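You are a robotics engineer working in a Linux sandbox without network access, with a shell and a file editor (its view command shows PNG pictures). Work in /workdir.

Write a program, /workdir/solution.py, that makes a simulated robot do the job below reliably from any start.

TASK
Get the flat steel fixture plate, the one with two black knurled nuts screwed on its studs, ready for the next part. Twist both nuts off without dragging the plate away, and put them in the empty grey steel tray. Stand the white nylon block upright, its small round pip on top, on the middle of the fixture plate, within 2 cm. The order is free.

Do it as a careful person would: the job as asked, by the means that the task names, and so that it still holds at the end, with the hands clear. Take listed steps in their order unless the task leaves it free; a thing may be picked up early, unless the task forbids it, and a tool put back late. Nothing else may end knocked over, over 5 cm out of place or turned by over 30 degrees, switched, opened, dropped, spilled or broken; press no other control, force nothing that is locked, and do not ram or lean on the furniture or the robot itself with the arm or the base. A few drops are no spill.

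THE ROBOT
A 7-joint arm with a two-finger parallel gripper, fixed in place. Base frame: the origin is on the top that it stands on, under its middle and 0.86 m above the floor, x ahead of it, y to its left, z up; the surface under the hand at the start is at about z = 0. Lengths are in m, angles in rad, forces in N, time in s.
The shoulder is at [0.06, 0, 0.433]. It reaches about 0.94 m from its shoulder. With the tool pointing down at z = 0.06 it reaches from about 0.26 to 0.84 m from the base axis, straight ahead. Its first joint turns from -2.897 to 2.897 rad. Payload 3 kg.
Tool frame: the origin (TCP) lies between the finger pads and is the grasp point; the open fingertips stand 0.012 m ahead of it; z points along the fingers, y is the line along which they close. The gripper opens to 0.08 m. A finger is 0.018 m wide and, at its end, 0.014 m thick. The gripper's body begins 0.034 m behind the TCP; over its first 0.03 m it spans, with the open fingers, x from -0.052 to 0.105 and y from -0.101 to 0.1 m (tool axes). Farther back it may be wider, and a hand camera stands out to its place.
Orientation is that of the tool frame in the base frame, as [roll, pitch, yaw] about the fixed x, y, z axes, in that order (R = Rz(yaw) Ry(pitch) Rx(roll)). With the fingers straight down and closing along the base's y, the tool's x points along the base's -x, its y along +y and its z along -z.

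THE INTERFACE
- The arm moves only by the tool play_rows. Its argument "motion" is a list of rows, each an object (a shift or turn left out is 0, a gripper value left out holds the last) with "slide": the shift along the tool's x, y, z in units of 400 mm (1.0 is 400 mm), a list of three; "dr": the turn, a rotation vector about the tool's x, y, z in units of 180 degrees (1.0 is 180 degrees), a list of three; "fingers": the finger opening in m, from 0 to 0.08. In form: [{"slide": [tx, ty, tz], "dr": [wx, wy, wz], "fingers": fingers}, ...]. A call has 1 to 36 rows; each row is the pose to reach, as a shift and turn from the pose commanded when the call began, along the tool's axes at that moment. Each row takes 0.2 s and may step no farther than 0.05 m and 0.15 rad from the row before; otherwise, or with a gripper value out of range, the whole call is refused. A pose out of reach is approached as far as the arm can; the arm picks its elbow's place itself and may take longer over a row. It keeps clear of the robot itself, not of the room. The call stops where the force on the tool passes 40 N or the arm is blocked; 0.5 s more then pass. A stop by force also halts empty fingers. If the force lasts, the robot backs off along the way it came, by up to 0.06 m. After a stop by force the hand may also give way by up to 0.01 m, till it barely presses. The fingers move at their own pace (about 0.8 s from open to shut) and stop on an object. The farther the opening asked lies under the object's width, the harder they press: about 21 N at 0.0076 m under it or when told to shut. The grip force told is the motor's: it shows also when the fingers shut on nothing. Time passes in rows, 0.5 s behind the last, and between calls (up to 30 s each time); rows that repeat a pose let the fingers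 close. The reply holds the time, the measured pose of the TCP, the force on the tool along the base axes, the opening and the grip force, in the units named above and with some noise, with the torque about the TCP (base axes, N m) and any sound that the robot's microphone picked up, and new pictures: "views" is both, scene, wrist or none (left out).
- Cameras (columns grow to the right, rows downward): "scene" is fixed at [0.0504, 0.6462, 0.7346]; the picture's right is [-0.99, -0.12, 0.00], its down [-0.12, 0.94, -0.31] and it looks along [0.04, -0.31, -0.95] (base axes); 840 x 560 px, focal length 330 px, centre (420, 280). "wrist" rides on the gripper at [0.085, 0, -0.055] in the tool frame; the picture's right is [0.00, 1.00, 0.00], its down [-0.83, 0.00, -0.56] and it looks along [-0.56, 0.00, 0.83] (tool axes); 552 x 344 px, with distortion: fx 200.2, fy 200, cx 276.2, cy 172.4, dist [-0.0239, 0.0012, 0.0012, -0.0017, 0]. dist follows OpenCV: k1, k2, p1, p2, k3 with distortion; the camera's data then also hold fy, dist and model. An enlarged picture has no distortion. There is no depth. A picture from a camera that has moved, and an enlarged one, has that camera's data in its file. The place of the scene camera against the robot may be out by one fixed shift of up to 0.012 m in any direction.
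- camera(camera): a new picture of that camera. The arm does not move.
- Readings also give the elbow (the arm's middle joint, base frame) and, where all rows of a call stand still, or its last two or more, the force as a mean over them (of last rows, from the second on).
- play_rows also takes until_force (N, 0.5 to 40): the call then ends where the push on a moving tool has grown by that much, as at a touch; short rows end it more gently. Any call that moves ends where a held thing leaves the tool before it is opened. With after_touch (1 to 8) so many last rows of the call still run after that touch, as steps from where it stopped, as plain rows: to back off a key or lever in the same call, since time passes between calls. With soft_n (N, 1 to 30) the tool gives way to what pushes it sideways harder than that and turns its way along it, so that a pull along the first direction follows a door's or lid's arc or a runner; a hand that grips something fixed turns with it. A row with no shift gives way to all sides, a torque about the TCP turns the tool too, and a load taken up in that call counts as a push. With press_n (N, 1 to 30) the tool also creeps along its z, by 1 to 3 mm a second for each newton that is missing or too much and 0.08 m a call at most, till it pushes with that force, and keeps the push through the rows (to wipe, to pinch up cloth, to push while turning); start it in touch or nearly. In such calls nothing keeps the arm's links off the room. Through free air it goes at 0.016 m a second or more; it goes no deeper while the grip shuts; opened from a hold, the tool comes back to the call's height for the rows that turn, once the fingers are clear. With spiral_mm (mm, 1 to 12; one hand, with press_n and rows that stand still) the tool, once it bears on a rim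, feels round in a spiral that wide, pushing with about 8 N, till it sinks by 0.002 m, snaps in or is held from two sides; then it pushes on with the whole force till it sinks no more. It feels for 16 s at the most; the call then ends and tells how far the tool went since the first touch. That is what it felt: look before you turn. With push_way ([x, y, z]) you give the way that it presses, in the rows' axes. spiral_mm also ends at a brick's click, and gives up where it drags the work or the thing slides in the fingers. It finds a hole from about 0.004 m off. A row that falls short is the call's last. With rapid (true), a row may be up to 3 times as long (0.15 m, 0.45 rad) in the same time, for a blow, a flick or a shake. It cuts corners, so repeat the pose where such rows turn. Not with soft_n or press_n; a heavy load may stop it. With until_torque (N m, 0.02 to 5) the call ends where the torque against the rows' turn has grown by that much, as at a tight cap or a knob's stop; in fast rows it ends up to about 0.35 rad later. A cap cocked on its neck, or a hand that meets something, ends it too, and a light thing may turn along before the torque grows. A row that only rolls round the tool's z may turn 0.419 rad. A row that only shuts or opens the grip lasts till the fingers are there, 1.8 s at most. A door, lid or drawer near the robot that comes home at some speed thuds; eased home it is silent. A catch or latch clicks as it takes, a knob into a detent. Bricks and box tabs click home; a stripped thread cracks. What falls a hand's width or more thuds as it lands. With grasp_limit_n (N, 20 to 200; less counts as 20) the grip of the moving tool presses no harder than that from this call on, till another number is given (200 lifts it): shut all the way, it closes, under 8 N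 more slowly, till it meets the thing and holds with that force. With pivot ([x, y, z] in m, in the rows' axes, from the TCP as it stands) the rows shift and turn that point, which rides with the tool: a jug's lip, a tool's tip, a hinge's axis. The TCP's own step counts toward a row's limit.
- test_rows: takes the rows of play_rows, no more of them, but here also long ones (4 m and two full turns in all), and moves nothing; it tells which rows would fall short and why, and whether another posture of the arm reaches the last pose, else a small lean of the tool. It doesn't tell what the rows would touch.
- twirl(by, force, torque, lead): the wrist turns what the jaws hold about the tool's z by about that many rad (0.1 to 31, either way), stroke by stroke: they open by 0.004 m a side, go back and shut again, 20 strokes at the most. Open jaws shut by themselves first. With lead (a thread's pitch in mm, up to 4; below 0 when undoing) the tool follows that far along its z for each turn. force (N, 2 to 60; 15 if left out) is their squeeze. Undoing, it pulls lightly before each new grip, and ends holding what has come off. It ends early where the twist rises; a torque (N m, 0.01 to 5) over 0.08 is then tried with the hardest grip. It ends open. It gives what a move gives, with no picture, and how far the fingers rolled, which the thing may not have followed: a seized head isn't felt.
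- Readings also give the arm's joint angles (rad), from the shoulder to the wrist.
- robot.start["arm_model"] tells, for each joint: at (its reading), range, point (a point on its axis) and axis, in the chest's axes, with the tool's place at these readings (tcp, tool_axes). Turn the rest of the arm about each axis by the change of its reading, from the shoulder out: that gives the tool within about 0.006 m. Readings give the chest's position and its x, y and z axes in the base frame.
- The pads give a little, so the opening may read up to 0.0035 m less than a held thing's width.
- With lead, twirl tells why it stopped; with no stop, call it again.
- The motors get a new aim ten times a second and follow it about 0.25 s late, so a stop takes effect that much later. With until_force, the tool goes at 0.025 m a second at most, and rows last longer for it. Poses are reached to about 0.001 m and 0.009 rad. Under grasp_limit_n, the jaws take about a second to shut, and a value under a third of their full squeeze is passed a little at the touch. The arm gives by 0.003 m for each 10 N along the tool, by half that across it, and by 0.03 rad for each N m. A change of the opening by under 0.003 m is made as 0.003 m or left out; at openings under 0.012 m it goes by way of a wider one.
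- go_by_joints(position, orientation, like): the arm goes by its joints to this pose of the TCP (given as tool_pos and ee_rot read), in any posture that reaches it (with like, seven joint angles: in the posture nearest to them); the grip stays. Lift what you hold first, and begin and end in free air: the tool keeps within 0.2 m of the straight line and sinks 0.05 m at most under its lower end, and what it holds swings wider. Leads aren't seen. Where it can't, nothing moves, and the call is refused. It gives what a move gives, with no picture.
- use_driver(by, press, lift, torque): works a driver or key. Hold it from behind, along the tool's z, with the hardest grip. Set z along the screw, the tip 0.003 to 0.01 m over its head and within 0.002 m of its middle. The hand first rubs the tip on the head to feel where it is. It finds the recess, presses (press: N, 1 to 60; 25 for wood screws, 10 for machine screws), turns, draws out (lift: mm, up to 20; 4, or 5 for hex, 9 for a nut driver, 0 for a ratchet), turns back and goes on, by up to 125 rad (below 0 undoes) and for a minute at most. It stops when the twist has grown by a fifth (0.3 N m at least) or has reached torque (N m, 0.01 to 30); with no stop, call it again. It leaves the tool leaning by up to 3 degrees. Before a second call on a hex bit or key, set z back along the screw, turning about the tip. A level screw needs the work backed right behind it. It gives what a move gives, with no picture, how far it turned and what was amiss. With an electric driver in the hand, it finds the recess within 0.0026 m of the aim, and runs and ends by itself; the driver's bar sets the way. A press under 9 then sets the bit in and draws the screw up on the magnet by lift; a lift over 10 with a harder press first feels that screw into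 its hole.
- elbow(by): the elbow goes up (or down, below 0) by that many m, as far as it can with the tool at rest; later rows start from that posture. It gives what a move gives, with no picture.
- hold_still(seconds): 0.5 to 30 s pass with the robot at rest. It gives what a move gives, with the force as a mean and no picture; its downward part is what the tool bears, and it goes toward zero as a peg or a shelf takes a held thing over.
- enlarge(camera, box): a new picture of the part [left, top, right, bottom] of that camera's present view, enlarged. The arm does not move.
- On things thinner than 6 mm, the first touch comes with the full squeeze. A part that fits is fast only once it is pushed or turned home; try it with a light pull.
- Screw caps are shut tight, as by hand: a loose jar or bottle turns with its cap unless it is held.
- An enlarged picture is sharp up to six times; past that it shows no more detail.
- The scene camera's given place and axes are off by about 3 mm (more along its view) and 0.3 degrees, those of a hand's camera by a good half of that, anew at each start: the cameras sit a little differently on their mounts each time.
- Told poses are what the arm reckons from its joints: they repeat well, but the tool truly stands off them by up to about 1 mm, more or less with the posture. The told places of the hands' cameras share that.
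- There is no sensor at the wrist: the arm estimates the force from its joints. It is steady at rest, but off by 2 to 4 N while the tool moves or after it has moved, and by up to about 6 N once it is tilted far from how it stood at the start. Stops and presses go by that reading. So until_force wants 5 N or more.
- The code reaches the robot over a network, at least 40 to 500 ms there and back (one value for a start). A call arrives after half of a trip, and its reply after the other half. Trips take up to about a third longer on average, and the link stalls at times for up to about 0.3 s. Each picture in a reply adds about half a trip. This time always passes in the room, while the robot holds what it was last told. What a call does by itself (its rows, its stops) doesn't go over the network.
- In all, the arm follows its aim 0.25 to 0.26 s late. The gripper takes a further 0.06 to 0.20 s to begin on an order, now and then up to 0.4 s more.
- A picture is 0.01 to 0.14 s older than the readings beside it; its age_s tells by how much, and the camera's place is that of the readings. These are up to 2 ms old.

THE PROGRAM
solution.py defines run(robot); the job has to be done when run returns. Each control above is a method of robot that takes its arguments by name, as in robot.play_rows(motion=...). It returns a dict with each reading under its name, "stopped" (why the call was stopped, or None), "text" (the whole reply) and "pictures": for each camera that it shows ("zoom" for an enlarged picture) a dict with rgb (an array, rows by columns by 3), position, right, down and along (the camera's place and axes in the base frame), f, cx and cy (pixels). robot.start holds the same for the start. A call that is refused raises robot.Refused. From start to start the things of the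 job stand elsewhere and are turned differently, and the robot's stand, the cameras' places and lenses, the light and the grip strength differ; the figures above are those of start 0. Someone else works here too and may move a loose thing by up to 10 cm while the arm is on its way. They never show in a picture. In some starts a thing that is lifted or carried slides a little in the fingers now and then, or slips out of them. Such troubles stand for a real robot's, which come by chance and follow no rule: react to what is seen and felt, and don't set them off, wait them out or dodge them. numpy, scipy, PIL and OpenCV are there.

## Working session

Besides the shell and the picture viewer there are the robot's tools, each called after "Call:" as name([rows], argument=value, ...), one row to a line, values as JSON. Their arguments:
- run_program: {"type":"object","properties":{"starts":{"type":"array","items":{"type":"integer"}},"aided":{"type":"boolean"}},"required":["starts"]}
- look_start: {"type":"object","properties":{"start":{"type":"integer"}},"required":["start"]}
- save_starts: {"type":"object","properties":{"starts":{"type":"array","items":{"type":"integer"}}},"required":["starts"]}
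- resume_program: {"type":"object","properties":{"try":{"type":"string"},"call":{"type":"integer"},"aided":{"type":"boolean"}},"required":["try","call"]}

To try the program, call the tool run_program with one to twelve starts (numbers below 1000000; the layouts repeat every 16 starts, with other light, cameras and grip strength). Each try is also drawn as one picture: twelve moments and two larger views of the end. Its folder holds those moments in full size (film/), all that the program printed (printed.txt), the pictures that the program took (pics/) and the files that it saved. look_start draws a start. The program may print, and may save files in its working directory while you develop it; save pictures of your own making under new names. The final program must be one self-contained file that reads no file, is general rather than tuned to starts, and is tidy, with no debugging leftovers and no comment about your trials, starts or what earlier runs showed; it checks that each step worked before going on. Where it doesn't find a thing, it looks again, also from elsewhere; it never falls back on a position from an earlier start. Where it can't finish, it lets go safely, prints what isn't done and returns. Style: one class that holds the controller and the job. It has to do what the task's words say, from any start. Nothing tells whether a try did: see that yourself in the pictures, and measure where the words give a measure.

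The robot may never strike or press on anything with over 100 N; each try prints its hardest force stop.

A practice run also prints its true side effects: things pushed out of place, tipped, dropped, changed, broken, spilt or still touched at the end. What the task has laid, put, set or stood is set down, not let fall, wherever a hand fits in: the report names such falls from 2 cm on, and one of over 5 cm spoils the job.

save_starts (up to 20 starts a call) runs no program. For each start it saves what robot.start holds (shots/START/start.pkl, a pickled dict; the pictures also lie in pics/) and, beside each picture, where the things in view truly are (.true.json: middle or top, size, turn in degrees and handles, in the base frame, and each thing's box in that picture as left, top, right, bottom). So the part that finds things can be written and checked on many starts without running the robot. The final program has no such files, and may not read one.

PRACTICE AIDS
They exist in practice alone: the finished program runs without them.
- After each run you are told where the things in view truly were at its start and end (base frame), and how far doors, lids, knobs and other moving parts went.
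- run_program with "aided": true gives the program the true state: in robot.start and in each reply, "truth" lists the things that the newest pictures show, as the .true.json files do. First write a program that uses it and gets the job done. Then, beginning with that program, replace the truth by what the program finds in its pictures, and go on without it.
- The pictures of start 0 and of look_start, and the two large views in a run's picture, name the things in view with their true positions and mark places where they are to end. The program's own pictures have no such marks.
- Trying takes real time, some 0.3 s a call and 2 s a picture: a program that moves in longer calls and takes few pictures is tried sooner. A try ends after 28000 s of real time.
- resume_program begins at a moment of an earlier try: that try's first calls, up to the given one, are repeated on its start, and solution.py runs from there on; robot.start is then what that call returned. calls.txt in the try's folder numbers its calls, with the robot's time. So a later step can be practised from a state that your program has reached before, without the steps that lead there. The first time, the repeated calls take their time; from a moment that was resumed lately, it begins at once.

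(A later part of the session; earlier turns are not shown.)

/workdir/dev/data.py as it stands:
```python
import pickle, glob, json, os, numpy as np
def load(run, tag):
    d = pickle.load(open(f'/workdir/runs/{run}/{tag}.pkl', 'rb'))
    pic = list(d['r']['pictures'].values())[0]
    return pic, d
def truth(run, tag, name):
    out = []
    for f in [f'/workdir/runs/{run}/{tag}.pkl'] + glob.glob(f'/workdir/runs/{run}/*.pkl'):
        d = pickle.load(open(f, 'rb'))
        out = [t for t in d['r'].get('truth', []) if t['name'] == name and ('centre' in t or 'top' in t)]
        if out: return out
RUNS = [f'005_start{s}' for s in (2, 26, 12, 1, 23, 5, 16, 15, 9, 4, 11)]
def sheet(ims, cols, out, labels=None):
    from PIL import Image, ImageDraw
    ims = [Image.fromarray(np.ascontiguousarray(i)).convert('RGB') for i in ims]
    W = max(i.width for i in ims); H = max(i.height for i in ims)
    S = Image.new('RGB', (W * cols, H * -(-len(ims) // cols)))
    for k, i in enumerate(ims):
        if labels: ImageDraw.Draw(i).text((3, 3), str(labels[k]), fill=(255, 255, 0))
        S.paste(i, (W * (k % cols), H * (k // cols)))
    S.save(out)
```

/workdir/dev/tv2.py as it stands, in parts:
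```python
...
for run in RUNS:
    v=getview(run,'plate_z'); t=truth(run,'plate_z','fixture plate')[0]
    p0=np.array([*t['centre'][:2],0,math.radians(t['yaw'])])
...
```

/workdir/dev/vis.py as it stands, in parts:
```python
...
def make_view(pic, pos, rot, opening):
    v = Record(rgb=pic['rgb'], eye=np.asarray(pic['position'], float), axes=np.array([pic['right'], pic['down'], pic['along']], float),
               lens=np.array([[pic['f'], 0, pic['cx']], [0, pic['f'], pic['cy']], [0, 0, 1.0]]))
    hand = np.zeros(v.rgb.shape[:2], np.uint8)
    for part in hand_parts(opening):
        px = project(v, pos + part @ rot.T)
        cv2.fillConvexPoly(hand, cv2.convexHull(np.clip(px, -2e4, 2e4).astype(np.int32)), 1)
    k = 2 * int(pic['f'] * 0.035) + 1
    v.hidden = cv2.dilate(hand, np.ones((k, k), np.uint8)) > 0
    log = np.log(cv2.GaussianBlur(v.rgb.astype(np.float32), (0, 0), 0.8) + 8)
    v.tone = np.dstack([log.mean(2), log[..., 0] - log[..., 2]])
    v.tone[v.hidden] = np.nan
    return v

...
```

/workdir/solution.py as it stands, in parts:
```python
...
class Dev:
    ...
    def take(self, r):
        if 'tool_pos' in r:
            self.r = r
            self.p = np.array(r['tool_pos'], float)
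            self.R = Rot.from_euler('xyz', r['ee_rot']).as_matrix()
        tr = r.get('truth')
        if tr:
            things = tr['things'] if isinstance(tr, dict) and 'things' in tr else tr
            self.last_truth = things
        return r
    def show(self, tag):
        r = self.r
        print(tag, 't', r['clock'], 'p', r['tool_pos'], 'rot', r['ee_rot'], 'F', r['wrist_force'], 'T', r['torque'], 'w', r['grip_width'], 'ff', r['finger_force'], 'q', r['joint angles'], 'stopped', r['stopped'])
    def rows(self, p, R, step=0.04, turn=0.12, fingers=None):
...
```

View /workdir/view/a.png

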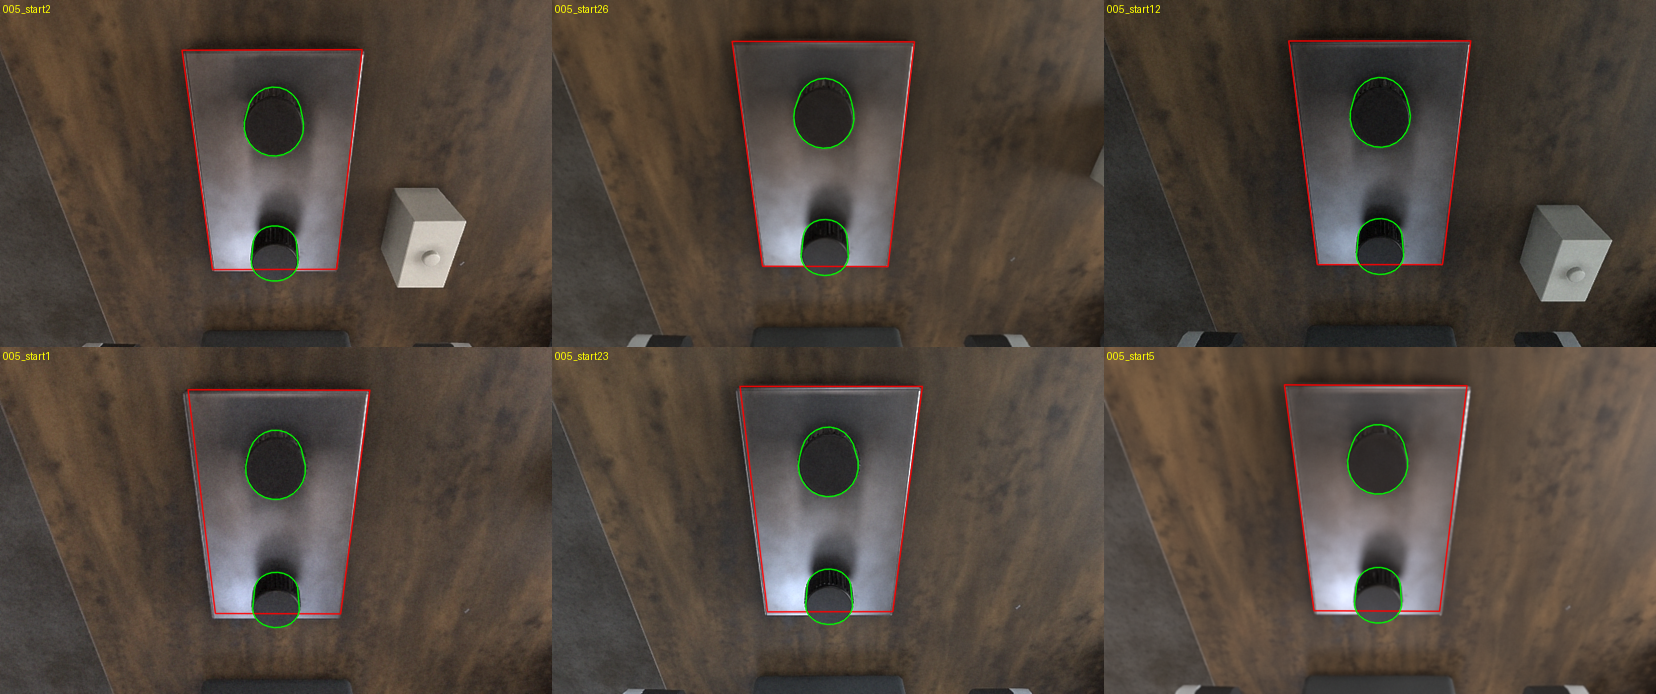

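```bash
cd /workdir
cat > dev/main.py <<'E'
"""Twists the two nuts off the fixture plate, lays them in the grey tray and stands the nylon block on the plate.

A thing's pose is [x, y, z of its foot, yaw]. The hand's pose is [x, y, z, yaw, lean]: the hand camera looks
towards yaw, and lean tips the hand about the line along which the fingers close, raising the camera.
"""
import itertools
import math
from types import SimpleNamespace as Record

import cv2
import numpy as np
from numpy.linalg import norm
from scipy import ndimage
from scipy.spatial.transform import Rotation


def corners(x, y, z):
    return np.array(list(itertools.product(x, y, z)), float)


def cuboid(length, width, height):
    return corners((-length / 2, length / 2), (-width / 2, width / 2), (0, height))


# The things. A cue weighs how lightness, warmth and any change of lightness step from outside an outline to inside.
PLATE_TOP, TRAY_FLOOR, STUD_TOP, NUT_SEAT, NUT_WIDTH, PITCH_MM = 0.02, 0.004, 0.045, 0.028, 0.028, 1.75
STUDS = np.array([[-0.04, 0, 0], [0.04, 0, 0]])
RING = [(NUT_WIDTH / 2 * math.cos(a), NUT_WIDTH / 2 * math.sin(a)) for a in np.arange(24) * math.pi / 12]
WHITE, BLACK = (1, 0, 0), (-1.5, -0.5, 0)
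PLATE = Record(name='fixture plate', cue=(0, -1.6, 0.5), points=corners((-0.07, 0.07), (-0.045, 0.045), (PLATE_TOP,)))
TRAY = Record(name='grey tray', cue=(0, -2, 0), points=cuboid(0.2, 0.13, 0.04))
BLOCK = Record(name='nylon block', cue=WHITE, points=cuboid(0.05, 0.03, 0.04))
BLOCK_ON_SIDE = Record(name='nylon block', cue=WHITE, points=cuboid(0.04, 0.05, 0.03))
BLOCK_ON_END = Record(name='nylon block', cue=WHITE, points=cuboid(0.04, 0.03, 0.05))
NUT = Record(name='nut', cue=BLACK, points=np.array([[a, b, z] for a, b in RING for z in (0, 0.02)]))
NUT_ON_SIDE = Record(name='nut', cue=BLACK,
                     points=np.array([[x, a, b + NUT_WIDTH / 2] for a, b in RING for x in (-0.01, 0.01)]))
BLOCKS, NUTS = (BLOCK, BLOCK_ON_SIDE, BLOCK_ON_END), (NUT, NUT_ON_SIDE)

# The robot.
SHOULDER = np.array([0.06, 0.0, 0.433])
ARM_SPAN, WRIST_OFFSET, HAND_LENGTH = 0.719, 0.088, 0.207
WRIST_TURNS = (-1.95, 3.5)
WIDE_OPEN, TOUCH_N = 0.08, 6
HOME = np.array([0.42, 0.22, 0.36])
CARRY_HEIGHT, TRAVEL_HEIGHT, LOOK_HEIGHT, SEARCH_HEIGHT = 0.085, 0.17, 0.25, 0.33
CELL = 0.003


def placed(points, poses):
    """The points of a thing in the base frame, for one pose or for many."""
    poses = np.asarray(poses, float)[..., None, :]
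    cos, sin = np.cos(poses[..., 3]), np.sin(poses[..., 3])
    x, y, z = np.asarray(points, float).T
    return np.stack([cos * x - sin * y, sin * x + cos * y, z + 0 * cos], -1) + poses[..., :3]


def covers(thing, point):
    """Whether the point lies within the thing's footprint."""
    local = placed([point[:3] - thing.pose[:3]], [0, 0, 0, -thing.pose[3]])[0]
    return bool(np.all(np.abs(local[:2]) < thing.shape.points[:, :2].max(0)))


def apart(a, b):
    return norm(a[:2] - b[:2])


def attitude(pose):
    return Rotation.from_euler('yz', [pose[4], pose[3]]).as_matrix() @ np.diag([-1.0, 1.0, -1.0])


def bearing(point):
    return math.atan2(point[1] - SHOULDER[1], point[0] - SHOULDER[0])


def hand_pose(point, yaw, lean=0.0):
    """A pose of the hand, with the yaw wound as near to the middle of the wrist's range as it goes."""
    middle = bearing(point) + np.mean(WRIST_TURNS)
    return np.array([*point[:3], middle + math.remainder(yaw - middle, math.tau), lean])


def at_height(pose, height):
    return np.array([*pose[:2], height, *pose[3:]])


def in_reach(pose, spare=0.006):
    axis = attitude(pose)[:, 2]
    wrist = pose[:3] - HAND_LENGTH * axis - SHOULDER
    span = math.hypot(norm(np.cross(wrist, axis)) - WRIST_OFFSET, wrist @ axis)
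    return span < ARM_SPAN - spare and WRIST_TURNS[0] < pose[3] - bearing(pose) < WRIST_TURNS[1]


def hand_parts(opening):
    """The fingers, the body, its back and the camera, each as eight corners in the tool frame."""
    def tapered(near, far):
        return np.stack([corners(*near), corners(*far)], 1).reshape(8, 3)
    gap = opening / 2
    fingers = [tapered(((-0.01, 0.01), (s * gap, s * (gap + 0.014)), (0.012,)),
                       ((-0.011, 0.011), (s * gap, s * (gap + 0.027)), (-0.034,))) for s in (-1, 1)]
    body = tapered(((-0.018, 0.018), (-0.101, 0.101), (-0.034,)), ((-0.032, 0.032), (-0.101, 0.101), (-0.05,)))
    return fingers + [body, corners((-0.032, 0.032), (-0.101, 0.101), (-0.05, -0.1)),
                      corners((-0.052, 0), (-0.03, 0.03), (-0.05, -0.16)),
                      corners((0, 0.105), (-0.04, 0.04), (-0.049, -0.07))]


def filled(part):
    """Points all through a part that is given by its eight corners."""
    part = part.reshape(2, 2, 2, 3)
    counts = [2 + int(norm(np.diff(part, axis=axis), axis=-1).max() / 0.007) for axis in range(3)]
    return np.einsum('ai,bj,ck,ijkn->abcn', *[np.linspace([1, 0], [0, 1], n) for n in counts], part).reshape(-1, 3)


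def project(view, points):
    seen = (points - view.eye) @ (view.lens @ view.axes).T
    return seen[..., :2] / np.maximum(seen[..., 2:], 1e-3)


def camera_of(picture):
    return Record(eye=np.array(picture['position'], float),
                  axes=np.array([picture['right'], picture['down'], picture['along']], float),
                  lens=np.array([[picture['f'], 0, picture['cx']], [0, picture['f'], picture['cy']], [0, 0, 1.0]]))


def outline_mask(view, points):
    mask = np.zeros(view.rgb.shape[:2], np.uint8)
    cv2.fillConvexPoly(mask, cv2.convexHull(np.clip(project(view, points), -2e4, 2e4).astype(np.int32)), 1)
    return mask


def make_view(picture, in_the_way, shift):
    """A picture with its camera and its tone (log lightness and warmth), which is NaN where the hand hides it."""
    view = camera_of(picture)
    view.rgb = picture['rgb']
    hand = np.max([outline_mask(view, part) for part in in_the_way], 0)
    view.hidden = cv2.dilate(hand, np.ones((2 * int(picture['f'] * 0.035) + 1,) * 2, np.uint8)) > 0
    view.eye = view.eye + shift
    log = np.log(cv2.GaussianBlur(view.rgb.astype(np.float32), (0, 0), 0.8) + 8)
    view.tone = np.dstack([log.mean(2), log[..., 0] - log[..., 2]])
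    view.tone[view.hidden] = np.nan
    return view


def tone_at(view, pixels):
    return cv2.remap(view.tone, pixels.astype(np.float32), None, cv2.INTER_LINEAR,
                     borderMode=cv2.BORDER_CONSTANT, borderValue=(np.nan,) * 4)


def cue_of(shape, step):
    light, warmth, change = shape.cue
    return np.tanh(light * step[..., 0] + warmth * step[..., 1] + change * np.abs(step[..., 0]))


def contrast(view, shape, poses, gap):
    """For poses close to each other: how well the tone steps as it should at 64 places round the outline."""
    pose = poses[len(poses) // 2]
    pixels = project(view, placed(shape.points, pose))
    hull = cv2.convexHull(pixels.astype(np.float32), returnPoints=False).ravel()
    hull = np.append(hull, hull[0])
    sides = np.diff(pixels[hull], axis=0)
    run = np.append(0, np.cumsum(norm(sides, axis=1)))
    stations = (np.arange(64) + 0.5) / 64 * run[-1]
    rim = np.stack([np.interp(stations, run, column) for column in shape.points[hull].T], 1)
    sides = sides[np.searchsorted(run, stations) - 1]
    width = max(1.8, gap * view.lens[0, 0] / max((pose[:3] - view.eye) @ view.axes[2], 0.03))
    inward = width * sides[:, ::-1] * [-1, 1] / norm(sides, axis=1, keepdims=True)
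    edge = project(view, placed(rim, poses))
    return cue_of(shape, sum(tone_at(view, edge + k * inward) - tone_at(view, edge - k * inward)
                             for k in (0.35, 1)) / 2)


def fit(views, shape, pose, reach=0.016, free_height=False):
    """Moves the shape from a first guess until its outline lies best on the pictures."""
    pose, five = np.array(pose, float), np.linspace(-1, 1, 5)
    turns = [0] if shape is NUT else five / norm(shape.points[:, :2], axis=1).max()
    moves = np.array(list(itertools.product(five, five, five if free_height else [0], turns)))
    while reach > 0.0003:
        poses = pose + moves * reach
        marks = np.hstack([contrast(view, shape, poses, reach * 0.7) for view in views])
        pose = poses[(np.nan_to_num(marks, nan=0.05).mean(1) - 1e-6 * norm(moves, axis=1)).argmax()]
        reach *= 0.6
    marks = np.hstack([contrast(view, shape, pose[None], 0.003)[0] for view in views])
    known = np.sort(marks[np.isfinite(marks)]) if np.isfinite(marks).sum() > 9 else np.zeros(3)
    middle = shape.points.mean(0)
    core = placed(middle + 0.8 * (shape.points - middle), pose)
    inside = np.vstack([view.tone[(outline_mask(view, core) > 0) & ~view.hidden] for view in views] + [[0, 0]])
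    dark, light = np.percentile(inside[:, 0], [10, 90])
    return Record(shape=shape, pose=pose, seen=np.isfinite(marks).mean(), score=known.mean(),
                  weakest=known[:len(known) // 3].mean(), warmth=np.median(inside[:, 1]), spread=light - dark)


def convincing(thing, seen=0.8):
    """The outline shows all round, and the thing is neither blue nor, if it is to be nylon, shiny."""
    if thing.seen < seen or thing.warmth < -0.4 or thing.shape in BLOCKS and thing.spread > 1.0:
        return False
    return thing.score > 0.2 and thing.weakest > 0.09


def merit(thing):
    return thing.score + thing.weakest


def guesses(view, shape, centre, span, count):
    """Rough poses at which a map of the bench, seen from above, shows all four sides of the shape."""
    length, width, _ = np.ptp(shape.points, axis=0)
    cell = min(0.005, width / 10)
    ticks = np.arange(-span, span, cell)
    grid = corners(ticks, ticks, [shape.points[:, 2].mean()])
    halves = round(length / 2 / cell), round(width / 2 / cell)
    found = []
    for yaw in np.linspace(0, math.pi, 18 if width > 0.05 else 6, endpoint=False):
        points = placed(grid, [*centre, yaw]).reshape(len(ticks), len(ticks), 3)
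        tone = tone_at(view, project(view, points))
        sides = []
        for axis in (0, 1):
            step = np.nan_to_num(np.roll(tone, 2, axis) - np.roll(tone, -2, axis))
            step = cv2.blur(step, (3, 2 * halves[0] - 1) if axis else (2 * halves[1] - 1, 3))
            sides += [np.roll(cue_of(shape, s * step), -s * halves[axis], axis) for s in (-1, 1)]
        score = np.mean(sides, 0) + np.sort(sides, 0)[:2].mean(0)
        peaks = (score == ndimage.maximum_filter(score, 2 * halves[1] + 1)) & (score > 0.1)
        found += [(value, np.array([*point[:2], centre[2], yaw])) for value, point in zip(score[peaks], points[peaks])]
    poses = []
    for _, pose in sorted(found, key=lambda entry: -entry[0]):
        if len(poses) < count and all(apart(pose, other) > 0.6 * width for other in poses):
            poses.append(pose)
    return poses


def best_fit(views, shapes, pose, reach=0.016):
    """The best of several shapes near a pose, each tried lengthways and crossways."""
    turns = (0, math.pi / 2) if len(shapes) > 1 else (0,)
    return max((fit(views, shape, pose + [0, 0, 0, turn], reach) for shape in shapes for turn in turns), key=merit)


def surface_points(views):
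    """Points on whatever stands on the bench, by sweeping a level plane through pictures from several places."""
    def detail(view):
        root = np.sqrt(view.rgb.astype(np.float32) + 4)
        return (cv2.GaussianBlur(root, (0, 0), 1) - cv2.GaussianBlur(root, (0, 0), 4)) * ~view.hidden[..., None]

    def overlap(a, b):
        return cv2.blur(cv2.transform(a * b, np.ones((1, 3), np.float32)), (7, 7))

    main, (first, *others) = views[0], [detail(view) for view in views]
    energy = overlap(first, first)
    energy += np.percentile(energy[~main.hidden], 15)
    to_ray = main.axes.T @ np.linalg.inv(main.lens)
    drops = 1 / np.arange(1 / (main.eye[2] + 0.03), 1 / (main.eye[2] - 0.16), 0.05)
    agreement = []
    for drop in drops:
        matches = []
        for view, other in zip(views[1:], others):
            warp = view.lens @ view.axes @ (np.eye(3) + np.outer(view.eye - main.eye, [0, 0, 1 / drop])) @ to_ray
            other = cv2.warpPerspective(other, warp, energy.shape[::-1], flags=cv2.INTER_LINEAR | cv2.WARP_INVERSE_MAP)
            matches.append(2 * overlap(first, other) / (energy + overlap(other, other)))
        agreement.append((np.sum(matches, 0) - np.min(matches, 0)) / (len(matches) - 1))
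    agreement = np.array(agreement)
    level, best = agreement.argmax(0), agreement.max(0)
    rival = np.where(np.abs(np.arange(len(drops))[:, None, None] - level) > 4, agreement, -1).max(0)
    sure = np.where((best > 0.5) & (best - rival > 0.12) & ~main.hidden, level + 1, 0).astype(np.int16)
    cv2.filterSpeckles(sure, 0, 60, 1)
    rows, columns = np.nonzero(cv2.erode(sure, np.ones((3, 3), np.uint8)))
    rays = np.stack([columns, rows, np.ones(len(rows))], 1) @ to_ray.T
    points = main.eye - rays / rays[:, 2:] * drops[level[rows, columns], None]
    return points[points[:, 2] > 0.01]


def free_space(points, centre):
    """A function that tells how far the nearest of some places is from the bench's clutter near the centre."""
    origin, size = np.array([centre[0] - 0.24, centre[1] - 0.24, 0]), np.array([160, 160, 70])
    cells = np.round((points - origin) / CELL).astype(int)
    cells = cells[np.all((cells[:, :2] >= 0) & (cells[:, :2] < size[:2]), 1)]
    tops = np.full(size[:2], -1)
    tops[0, 0] = 0
    np.maximum.at(tops, (cells[:, 0], cells[:, 1]), cells[:, 2])
    distance = ndimage.distance_transform_edt(np.arange(size[2]) > tops[..., None], sampling=CELL)
    return lambda places: ndimage.map_coordinates(distance, ((places - origin) / CELL).T, order=1, cval=1).min()


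def solid(thing):
    """Points on a thing of known shape, as clutter: the tray's rim, the plate with its studs, or a box round it."""
    low, high = thing.shape.points.min(0), thing.shape.points.max(0)
    x, y = (np.linspace(low[i], high[i], int((high[i] - low[i]) / 0.002)) for i in (0, 1))
    points = corners(x, y, high[2:])
    if thing.shape is TRAY:
        points = points[np.any(np.abs(points[:, :2]) > high[:2] - 0.004, 1)]
    if thing.shape is PLATE:
        points[norm(np.abs(points[:, :2]) - STUDS[1, :2], axis=1) < 0.006, 2] = STUD_TOP
    return placed(points, thing.pose)


class FixtureJob:
    def __init__(self, robot):
        self.robot = robot
        self.read(robot.start)
        picture = robot.start['pictures']['wrist']
        self.frame = np.array(picture['rgb'].shape[1::-1])
        self.camera = camera_of(picture)
        self.camera.eye = (self.camera.eye - self.pose[:3]) @ self.rotation
        self.camera.axes = self.camera.axes @ self.rotation
        self.camera_error = np.zeros(3)
        self.plate = self.tray = self.block = self.held = self.lost_at = None
        self.stored = []
        self.undone = ['the nuts are not off and in the tray', 'the block is not on the plate']

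    # ---- moving ----

    def read(self, reply):
        self.reply, self.opening = reply, reply['grip_width']
        position = np.array(reply['tool_pos'])
        self.rotation = rotation = Rotation.from_euler('xyz', reply['ee_rot']).as_matrix()
        wound = bearing(position) - reply['joint angles'][6]
        yaw = wound + math.remainder(math.atan2(-rotation[0, 1], rotation[1, 1]) - wound, math.tau)
        self.pose = np.array([*position, yaw, math.atan2(rotation[2, 0], -rotation[2, 2])])

    def rows(self, poses):
        return [{'slide': ((pose[:3] - self.pose[:3]) @ self.rotation / 0.4).tolist(),
                 'dr': (Rotation.from_matrix(self.rotation.T @ attitude(pose)).as_rotvec() / math.pi).tolist()}
                for pose in poses]

    def try_move(self, goal, step=0.045, **options):
        """Goes straight to the goal and tells whether the hand got there."""
        change = goal - self.pose
        count = max(1, math.ceil(norm(change[:3]) / step), math.ceil(norm(change[3:]) / 0.12))
        path = np.linspace(self.pose, goal, count + 1)[1:]
        for part in np.array_split(path, max(math.ceil(count / 36), math.ceil(norm(change[3:]) / 2.8))):
            self.read(self.robot.play_rows(motion=self.rows(part), **options))
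            miss = self.pose - part[-1]
            if self.reply['stopped'] or norm(miss[:3]) > 0.005 or norm(miss[3:]) > 0.025:
                return False
        return True

    def move(self, goal, step=0.045, **options):
        arrived = self.try_move(goal, step, **options)
        if self.held:
            self.check_hold()
        if not arrived:
            raise RuntimeError(f"the hand fell short of its aim ({self.reply['stopped']})")

    def travel(self, goal, height=TRAVEL_HEIGHT):
        """Goes to the goal by way of a safe height."""
        step = 0.03 if self.held else 0.045
        if self.pose[2] < height - 0.005:
            self.move(at_height(self.pose, height), step)
        self.move(at_height(goal, max(height, goal[2])), step)
        if goal[2] < height - 0.005:
            self.move(goal, step)

    def grip(self, opening):
        self.read(self.robot.play_rows(motion=[{'fingers': min(opening, WIDE_OPEN)}]))

    def leave_start(self):
        """Feels the way out into the open, with a step aside wherever something tall is in the way."""
        start = self.pose.copy()
        for aside in (0, -0.04, 0.04, -0.08, 0.08, -0.12, 0.12, -0.16):
            if aside:
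                self.try_move(self.pose - [min(0.025, self.pose[0] - start[0] + 0.005), 0, 0, 0, 0], until_force=TOUCH_N)
                self.try_move(np.array([self.pose[0], *start[1:]]) + [0, aside, 0, 0, 0], 0.003, until_force=TOUCH_N)
            ahead = np.array([HOME[0] - 0.1, *self.pose[1:]])
            if self.pose[0] > ahead[0] or self.try_move(ahead, 0.003, until_force=TOUCH_N):
                self.move(np.array([*HOME, *self.pose[3:]]), until_force=TOUCH_N)
                return
        raise RuntimeError('the hand is hemmed in where it started')

    def choose(self, options, clearance, opening):
        """Of (cost, pose) pairs, the best pose that is in reach and leaves room round the hand, with its cost."""
        hand = np.vstack([filled(part) for part in hand_parts(opening)])
        rated = []
        for cost, pose in options:
            if in_reach(pose) and in_reach(at_height(pose, TRAVEL_HEIGHT)):
                points = pose[:3] + hand @ attitude(pose).T
                room = clearance(points)
                if room > 0.001 and points[:, 2].min() > 0.001:
                    rated.append((cost + 200 * max(0, 0.012 - room), pose))
        return min(rated, key=lambda entry: entry[0], default=(math.inf, None))

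    # ---- looking ----

    def view(self, points=None, margin=0.25):
        """A picture from the hand, enlarged to the points if any are given."""
        centre, half = self.frame / 2, self.frame / 2
        if points is not None:
            pixels = np.clip(project(self.camera, (points - self.pose[:3]) @ self.rotation), 0, self.frame)
            half = half * np.clip((1 + 2 * margin) * np.max(np.ptp(pixels, axis=0) / self.frame), 1 / 5, 1)
            centre = np.clip((pixels.min(0) + pixels.max(0)) / 2, half, self.frame - half)
        box = [int(round(edge)) for edge in (*(centre - half), *(centre + half))]
        picture = self.robot.enlarge(camera='wrist', box=box)['pictures']['zoom']
        parts = [self.pose[:3] + part @ self.rotation.T for part in hand_parts(self.opening)[:4]]
        if self.held:
            parts.append(self.pose[:3] + self.held.points @ self.rotation.T)
        return make_view(picture, parts, self.rotation @ self.camera_error)

    def view_of(self, thing):
        return self.view(placed(thing.shape.points, thing.pose))

    def go_over(self, point, height, turn=0.0):
        """Takes the hand over a point, or as near to it as is easy to reach."""
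        pose = hand_pose([*point[:2], height], bearing(point) + turn)
        while not in_reach(pose, 0.04):
            pose[:2] += 0.02 * (SHOULDER - pose[:3])[:2]
        self.travel(pose, min(height, TRAVEL_HEIGHT))

    def ground(self, point):
        """The height at which a loose thing would lie at this point."""
        if self.plate and covers(self.plate, point):
            return PLATE_TOP
        return TRAY_FLOOR if self.tray and covers(self.tray, point) else 0.0

    def spot(self, view, shapes, centre, span):
        """Things of these shapes that the view seems to show, the likeliest first."""
        loose, things = len(shapes) > 1, []
        for foot in (0.0, PLATE_TOP) if loose else (0.0,):
            for pose in guesses(view, shapes[0], [*centre[:2], foot], span, 14 if loose else 5):
                if not loose or (self.ground(pose) == PLATE_TOP) == (foot == PLATE_TOP):
                    pose[2] = self.ground(pose) if loose else 0
                    things.append(best_fit([view], shapes, pose))
        distinct = []
        for thing in sorted(things, key=merit, reverse=True):
            if thing.seen > 0.6 and thing.score > 0.15 and all(apart(thing.pose, t.pose) > 0.018 for t in distinct):
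                distinct.append(thing)
        return distinct

    def find(self, shapes, near, span=0.5, wanted=lambda thing: True):
        """Looks all round from over a likely place, then from elsewhere, and enlarges what might be the thing."""
        for place in (near, HOME, (near[:3] + HOME) / 2 + [0.08, -0.08, 0]):
            for turn in (0, 1.5, 3.1, -1.5):
                self.go_over(place, SEARCH_HEIGHT, turn)
                likely = [thing for thing in self.spot(self.view(), shapes, near, span) if wanted(thing)]
                for thing in [thing for thing in likely if thing.weakest > 0.03][:3]:
                    thing = best_fit([self.view_of(thing)], shapes, thing.pose, 0.01)
                    if convincing(thing, 0.95) and wanted(thing):
                        return thing
        raise RuntimeError(f'the {shapes[0].name} was not found')

    def look_again(self, thing, height, turn=0.0):
        """A fresh pose of the plate or the tray, which may have been moved, and the view that gave it."""
        for _ in range(3):
            self.go_over(thing.pose, height, turn)
            view = self.view_of(thing)
            fresh = fit([view], thing.shape, thing.pose)
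            if convincing(fresh):
                return fresh, view
            thing = self.find((thing.shape,), thing.pose)
        raise RuntimeError(f'the {thing.shape.name} does not show clearly')

    def still_there(self, thing):
        """The thing as it shows from where the hand is, or None if it has left its place."""
        fresh = fit([self.view_of(thing)], thing.shape, thing.pose, 0.008)
        return fresh if convincing(fresh, 0.3) and apart(fresh.pose, thing.pose) < 0.008 else None

    def calibrate(self):
        """Finds how far the hand camera is off its told place, from two opposite views of the plate."""
        for _ in range(3):
            places, rotations = [], []
            for turn in (-0.6, math.pi - 0.6):
                self.plate, view = self.look_again(self.plate, TRAVEL_HEIGHT, turn)
                places.append(fit([view], PLATE, self.plate.pose, 0.008, free_height=True).pose[:3])
                rotations.append(self.rotation)
            true = np.mean(places, 0) * [1, 1, 0]
            error = np.mean([(true - place) @ rotation for place, rotation in zip(places, rotations)], 0)
            if norm(error) < 0.008:
                self.camera_error = error
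                return

    def scan(self, thing):
        """The room that is left round a loose thing."""
        region = placed(corners((-0.14, 0.14), (-0.14, 0.14), (0.02,)), [*thing.pose[:3], bearing(thing.pose)])
        self.go_over(thing.pose, LOOK_HEIGHT)
        front, views = self.pose.copy(), []
        for shift in ((-0.05, 0), (-0.05, -0.05), (0, 0), (-0.05, 0.05), (-0.1, 0)):
            self.move(np.array([*placed([[*shift, 0]], front[:4])[0], *front[3:]]))
            views.append(self.view(region, 0.05))
        points = surface_points(views)
        local = placed(points - thing.pose[:3], [0, 0, 0, -thing.pose[3]])
        points = points[np.any(np.abs(local[:, :2]) > thing.shape.points[:, :2].max(0) + 0.008, 1)]
        return free_space(np.vstack([points, solid(self.plate), solid(self.tray)]), thing.pose)

    def nuts_on_studs(self):
        self.plate, view = self.look_again(self.plate, TRAVEL_HEIGHT, 1.5)
        nuts = []
        for seat in placed(STUDS + [0, 0, NUT_SEAT], self.plate.pose):
            nut = max((fit([view], NUT, [*seat[:2], seat[2] + up, 0], 0.002) for up in (0, 0.006, 0.012)), key=merit)
            if nut.score > 0.25:
                nuts.append(nut)
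        return nuts

    def nuts_in_tray(self):
        self.tray, view = self.look_again(self.tray, LOOK_HEIGHT)
        nuts = self.spot(view, NUTS, self.tray.pose, 0.14)
        return [nut for nut in nuts if covers(self.tray, nut.pose) and convincing(nut)][:2]

    # ---- handling ----

    def take(self, thing):
        """Shuts the fingers on the thing and notes how it sits in them."""
        self.grip(0)
        points = (placed(thing.shape.points, thing.pose) - self.pose[:3]) @ self.rotation
        if abs(self.opening - np.ptp(points[:, 1])) > 0.008:
            raise RuntimeError(f'the fingers missed the {thing.shape.name}')
        self.held = Record(name=thing.shape.name, points=points, width=self.opening)

    def check_hold(self):
        if self.opening < self.held.width - 0.01:
            name, self.held, self.lost_at = self.held.name, None, self.pose[:3].copy()
            raise RuntimeError(f'the {name} slipped out of the fingers')

    def resting_height(self, yaw, lean, surface):
        """The height of the hand at which what it holds touches a surface."""
        return surface - (self.held.points @ attitude([0, 0, 0, yaw, lean]).T)[:, 2].min()

    def set_down(self, goal, leeway=0.016):
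        """Lowers what is held until it touches, lets go of it and rises."""
        self.try_move(at_height(goal, goal[2] - 0.008), 0.002, until_force=TOUCH_N)
        self.check_hold()
        if self.pose[2] > goal[2] + leeway:
            self.move(at_height(goal, goal[2] + 0.05), 0.02)
            return False
        self.held = None
        self.grip(self.opening + 0.014)
        self.move(at_height(self.pose, self.pose[2] + 0.06), 0.015)
        return True

    def pick_up(self, thing):
        """Picks a loose thing up the way that leaves most room, and gives the room round it."""
        clearance = self.scan(thing)
        length, width, height = np.ptp(thing.shape.points, axis=0)
        turns = np.arange(12) * math.pi / 6 if thing.shape is NUT else np.arange(4) * math.pi / 2
        plans = []
        for turn, play in itertools.product(turns, (0.024, 0.012)):
            opening = play + (length if abs(math.sin(turn)) > 0.9 else width)
            options = [(2 * abs(lean) + 60 * up + 10 * opening - 40 * play,
                        hand_pose(thing.pose[:3] + [0, 0, max(0.015, height - 0.018) + up], thing.pose[3] + turn, lean))
                       for lean in np.arange(-4, 8) * 0.1 for up in (0, 0.2 * height)]
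            plans.append((*self.choose(options, clearance, opening), opening))
        _, goal, opening = min(plans, key=lambda plan: plan[0])
        if goal is None:
            raise RuntimeError(f'there is no room to take the {thing.shape.name}')
        self.grip(opening)
        self.travel(at_height(goal, TRAVEL_HEIGHT))
        self.move(at_height(goal, goal[2] + 0.06), until_force=TOUCH_N)
        fresh = self.still_there(thing)
        if not fresh:
            raise RuntimeError(f'the {thing.shape.name} is no longer where it was')
        goal[[0, 1, 3]] += (fresh.pose - thing.pose)[[0, 1, 3]]
        self.move(at_height(goal, self.pose[2]))
        self.move(goal, 0.003, until_force=TOUCH_N)
        self.take(fresh)
        return clearance

    def carry(self, goal, clearance):
        """Carries what is held to over the goal, no higher than the things on the way ask for."""
        points = np.vstack([filled(part) for part in hand_parts(self.opening)] + [self.held.points])
        for height in np.arange(max(CARRY_HEIGHT, goal[2] + 0.045), LOOK_HEIGHT, 0.02):
            way = np.linspace(at_height(self.pose, height), at_height(goal, height), 40)
            if min(clearance(pose[:3] + points @ attitude(pose).T) for pose in way) > 0.012:
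                break
        self.travel(at_height(goal, height), height)

    # ---- the job ----

    def unscrew(self, nut):
        goal = hand_pose(nut.pose[:3] + [0, 0, 0.014], bearing(nut.pose) + 1.5)
        self.grip(NUT_WIDTH + 0.024)
        self.travel(at_height(goal, goal[2] + 0.045))
        fresh = fit([self.view_of(nut)], NUT, nut.pose, 0.004)
        if fresh.score < 0.25 or apart(fresh.pose, nut.pose) > 0.004:
            raise RuntimeError('the nut is no longer where it was')
        self.move(goal, 0.003, until_force=TOUCH_N)
        for _ in range(6):
            self.read(self.robot.twirl(by=-25, force=15, lead=-PITCH_MM))
            if self.reply['stopped'] or self.pose[2] > goal[2] + 0.02:
                break
        self.take(Record(shape=NUT, pose=np.array([*self.pose[:2], nut.pose[2] + self.pose[2] - goal[2], 0])))
        if not self.try_move(at_height(self.pose, self.pose[2] + 0.02), 0.002, until_force=TOUCH_N):
            self.check_hold()
            self.held = None
            raise RuntimeError('the nut still holds on its stud')

    def place_in_tray(self, clearance):
        """A pose that lays the held nut on a free part of the tray's floor."""
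        spots = placed(corners(np.arange(-6, 7, 1.5) / 100, (-0.03, 0, 0.03), (0,)), self.tray.pose)
        options = []
        for spot, turn, lean in itertools.product(spots, np.arange(8) * math.pi / 4, np.arange(0, 0.75, 0.1)):
            pose = hand_pose(spot, self.tray.pose[3] + turn, lean)
            pose[2] = max(self.resting_height(pose[3], lean, TRAY_FLOOR), TRAY_FLOOR + 0.013)
            if all(apart(spot, nut.pose) > 0.04 for nut in self.stored):
                options.append((2 * lean + 4 * apart(spot, self.tray.pose) + 0.05 * abs(pose[3] - self.pose[3]), pose))
        goal = self.choose(options, clearance, self.opening + 0.014)[1]
        if goal is None:
            raise RuntimeError('no free place in the tray is in reach')
        return goal

    def store_nut(self, clearance=None):
        for _ in range(4):
            room = free_space(np.vstack([solid(thing) for thing in (self.tray, *self.stored)]), self.tray.pose)
            goal = self.place_in_tray(room)
            self.carry(goal, clearance or room)
            if self.still_there(self.tray) and self.set_down(goal):
                return
            self.stored = self.nuts_in_tray()
        raise RuntimeError('the nut could not be set down in the tray')

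    def stand_block(self, clearance):
        lean, nudge = self.pose[4], 0.0
        for next_nudge in (0.008, -0.008, 0.014, -0.014, 0):
            poses = [hand_pose(self.plate.pose, self.plate.pose[3] + turn, lean) for turn in (0, math.pi)]
            goal = min(poses, key=lambda pose: abs(pose[3] - self.pose[3]) + 10 * (not in_reach(pose)))
            middle = (self.held.points @ attitude(goal).T).mean(0)
            goal[:2] = placed([[nudge, 0, 0]], self.plate.pose)[0, :2] - middle[:2]
            goal[2] = self.resting_height(goal[3], lean, PLATE_TOP)
            self.carry(goal, clearance)
            if not self.still_there(self.plate):
                self.plate, _ = self.look_again(self.plate, TRAVEL_HEIGHT)
            elif self.set_down(goal):
                self.block.pose = at_height(self.plate.pose, PLATE_TOP)
                return
            else:
                nudge = next_nudge
        raise RuntimeError('the block could not be set down on the plate')

    def next_step(self):
        """Looks at how things stand and does the next thing that is needed; gives False when nothing is."""
        if not self.plate:
            self.plate = self.find((PLATE,), HOME, 0.6)
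            self.calibrate()
        self.tray = self.tray or self.find((TRAY,), self.plate.pose)
        self.stored = self.nuts_in_tray()
        fixed = self.nuts_on_studs()
        if len(fixed) + len(self.stored) < 2:
            def stray(nut):
                return not covers(self.tray, nut.pose) and all(apart(nut.pose, other.pose) > 0.025 for other in fixed)
            nut = self.find(NUTS, self.plate.pose if self.lost_at is None else self.lost_at, 0.3, stray)
            self.store_nut(self.pick_up(nut))
            return True
        if fixed:
            self.unscrew(min(fixed, key=lambda nut: apart(nut.pose, self.tray.pose)))
            self.store_nut()
            return True
        self.undone = ['the block is not on the plate']
        self.block = self.find(BLOCKS, self.plate.pose)
        if self.block.shape is BLOCK and apart(self.block.pose, self.plate.pose) < 0.01:
            self.undone = []
            return False
        self.stand_block(self.pick_up(self.block))
        return True

    def get_clear(self):
        """Sets down anything that is still held and takes the open hand up."""
        if self.held:
            floor = self.resting_height(*self.pose[3:], 0.0)
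            self.try_move(at_height(self.pose, floor - 0.005), 0.003, until_force=TOUCH_N)
            self.held = None
        if self.opening < WIDE_OPEN - 0.015:
            self.grip(self.opening + 0.014)
        if self.pose[2] < TRAVEL_HEIGHT - 0.005:
            self.try_move(at_height(self.pose, TRAVEL_HEIGHT), until_force=TOUCH_N)

    def run(self):
        troubles = (RuntimeError, self.robot.Refused)
        try:
            self.leave_start()
            for _ in range(16):
                try:
                    if not self.next_step():
                        break
                except troubles as trouble:
                    print(f'Looking again, as {trouble}.')
                    self.get_clear()
        except troubles as trouble:
            print(f'Stopping, as {trouble}.')
        print('Not done: ' + '; '.join(self.undone) + '.' if self.undone else
              'Done: both nuts lie in the tray and the block stands on the middle of the plate.')


def run(robot):
    FixtureJob(robot).run()
E
cat > dev/hook.py <<'E'


# ======== development logging ========
import pickle, traceback, time as _time
_LOG = open('log.txt', 'w')
def _log(*a):
    print(*a, file=_LOG, flush=True)
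def _fmt(x):
    if isinstance(x, Record) and hasattr(x, 'shape'):
        nm = [k for k, s in globals().items() if s is x.shape][0]
        return f"{nm}{np.round(x.pose, 4).tolist()}" + (f" s{x.score:.2f}/{x.weakest:.2f} seen{x.seen:.2f} w{x.warmth:.2f} sp{x.spread:.2f}" if hasattr(x, 'score') else '')
    if isinstance(x, Record): return 'rec'
    if isinstance(x, np.ndarray): return str(np.round(x, 4).tolist()) if x.size < 9 else 'arr'
    if isinstance(x, (list, tuple)): return '[' + '; '.join(_fmt(y) for y in x[:5]) + ']'
    if callable(x): return 'fn'
    if isinstance(x, float): return f'{x:.4f}'
    return str(x)
_depth = [0]; _nv = [0]
def _wrap(name, entry=False):
    f = getattr(FixtureJob, name)
    def g(self, *a, **k):
        if entry: _log(' ' * _depth[0] + f'> {name}', _fmt(a[:2]), 't', self.reply['clock'])
        _depth[0] += 1
        try:
            r = f(self, *a, **k)
        except Exception as e:
            _depth[0] -= 1
            if entry: _log(' ' * _depth[0] + f'! {name}', repr(e))
            raise
        _depth[0] -= 1
        if r is not None or not entry: _log(' ' * _depth[0] + f'< {name}', _fmt(r))
        return r
    setattr(FixtureJob, name, g)
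for _n in ('find', 'unscrew', 'store_nut', 'stand_block', 'pick_up', 'set_down', 'get_clear', 'calibrate', 'leave_start', 'next_step', 'carry', 'scan', 'take', 'stand_up'):
    if hasattr(FixtureJob, _n): _wrap(_n, True)
for _n in ('spot', 'look_again', 'still_there', 'nuts_on_studs', 'nuts_in_tray', 'place_in_tray'):
    if hasattr(FixtureJob, _n): _wrap(_n)
_read0 = FixtureJob.read
def _read(self, reply):
    _read0(self, reply)
    if reply.get('stopped') or reply.get('sound') or 'strokes' in reply:
        _log(' ' * _depth[0] + '  STOP', reply['clock'], _fmt(self.pose), 'w', self.opening, 'F', reply['wrist_force'], str(reply['stopped'])[:90], reply.get('sound'), reply.get('fingers rolled'))
    _TRAIL.append((reply['clock'], self.pose.copy(), self.opening, reply['wrist_force'], reply['joint angles'], reply['text'] if reply.get('stopped') else ''))
_TRAIL = []
FixtureJob.read = _read
_view0 = FixtureJob.view
_make0 = make_view
def make_view(picture, in_the_way, shift):
    pickle.dump((picture, in_the_way, shift), open(f'v{_nv[0]:03d}.pkl', 'wb'))
    v = _make0(picture, in_the_way, shift); v.n = _nv[0]; _nv[0] += 1
    return v
def _view(self, *a, **k):
    v = _view0(self, *a, **k)
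    _log(' ' * _depth[0] + f'  v{v.n}', _fmt(self.pose))
    return v
FixtureJob.view = _view
_fit0 = fit; _FITS = []
def fit(views, shape, pose, *a, **k):
    r = _fit0(views, shape, pose, *a, **k)
    _FITS.append(([v.n for v in views], [k for k, s in globals().items() if s is shape][0], r.pose.copy(), r.score, r.weakest, r.seen, r.warmth, r.spread))
    return r
def run(robot):
    job = FixtureJob(robot); t0 = _time.process_time()
    try:
        job.run()
    except Exception:
        _log(traceback.format_exc()); print(traceback.format_exc()[-400:])
    _log('camera_error', _fmt(job.camera_error), 'cpu', round(_time.process_time() - t0), 'clock', job.reply['clock'])
    pickle.dump((_FITS, _TRAIL), open('fits.pkl', 'wb'))
E
cat dev/main.py dev/hook.py > solution.py; cd dev && python - <<'E'
import main as m, numpy as np, time, math
from data import *
from scipy.spatial.transform import Rotation
def getview(run, tag):
    pic, d = load(run, tag); pic = dict(pic)
    if 'dist' in pic:
        import cv2
        K = np.array([[pic['f'], 0, pic['cx']], [0, pic['fy'], pic['cy']], [0, 0, 1]]); K2 = K.copy(); K2[1, 1] = pic['f']
        pic['rgb'] = cv2.undistort(pic['rgb'], K, np.array(pic['dist']), None, K2)
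    return m.make_view(pic,[d['p']+p@d['R'].T for p in m.hand_parts(.08)[:4]],np.zeros(3))
j=m.FixtureJob.__new__(m.FixtureJob); j.plate=j.tray=None
for run in RUNS[6:]:
    v=getview(run,'over'); P=np.array(truth(run,'over','fixture plate')[0]['centre']); line=run
    for sh in ((m.PLATE,),(m.TRAY,),m.BLOCKS):
        t=time.time(); r=j.spot(v,sh,P,.5); line+=' | '+' '.join(f'{np.round(x.pose[:2],3)} {x.score:.2f}/{x.weakest:.2f}' for x in r[:2])+f' {time.time()-t:.1f}s'
    print(line)
t=time.time(); pts=m.surface_points([getview(run,f'b{k}') for k in range(5)]); print(pts.shape,time.time()-t)
t=time.time(); f=m.free_space(pts,P); print(time.time()-t, sum(len(m.filled(p)) for p in m.hand_parts(.05)))
E
```

```text
005_start16 | [0.404 0.4  ] 0.34/0.26 [0.158 0.708] 0.37/0.07 0.3s | [0.586 0.577] 0.29/0.23 [0.171 0.676] 0.20/0.00 0.3s | [0.388 0.695] 0.40/0.28 [0.349 0.387] 0.36/0.03 1.6s
005_start15 | [0.42 0.  ] 0.43/0.35 [0.461 0.391] 0.39/0.04 0.3s | [ 0.671 -0.   ] 0.31/0.24 [0.448 0.36 ] 0.21/-0.00 0.4s | [0.454 0.03 ] 0.34/0.04 [0.371 0.03 ] 0.36/0.03 2.0s
005_start9 | [0.403 0.403] 0.40/0.32 [0.155 0.709] 0.37/0.02 0.3s | [0.58 0.58] 0.33/0.26 [0.178 0.642] 0.16/-0.04 0.3s | [0.533 0.405] 0.51/0.39 [0.347 0.391] 0.33/0.03 1.7s
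005_start4 | [0.475 0.475] 0.42/0.34 [0.228 0.782] 0.38/0.03 0.3s | [0.654 0.654] 0.34/0.26 [0.211 0.782] 0.22/-0.13 0.3s | [0.281 0.683] 0.51/0.26 [0.42  0.462] 0.38/0.04 1.5s
005_start11 | [0.439 0.438] 0.41/0.33 [0.191 0.742] 0.39/0.04 0.3s | [0.616 0.616] 0.33/0.26 [0.174 0.743] 0.21/-0.12 0.3s | [0.201 0.592] 0.47/0.24 [0.384 0.425] 0.37/0.04 1.5s
(31178, 3) 2.7340524196624756
0.2081761360168457 7655
```

```bash
cd /workdir && sed -i 's/thing.shape in BLOCKS and/thing.shape.cue == WHITE and/' dev/main.py && cat dev/main.py dev/hook.py > solution.py
```

```text
(no output)
```

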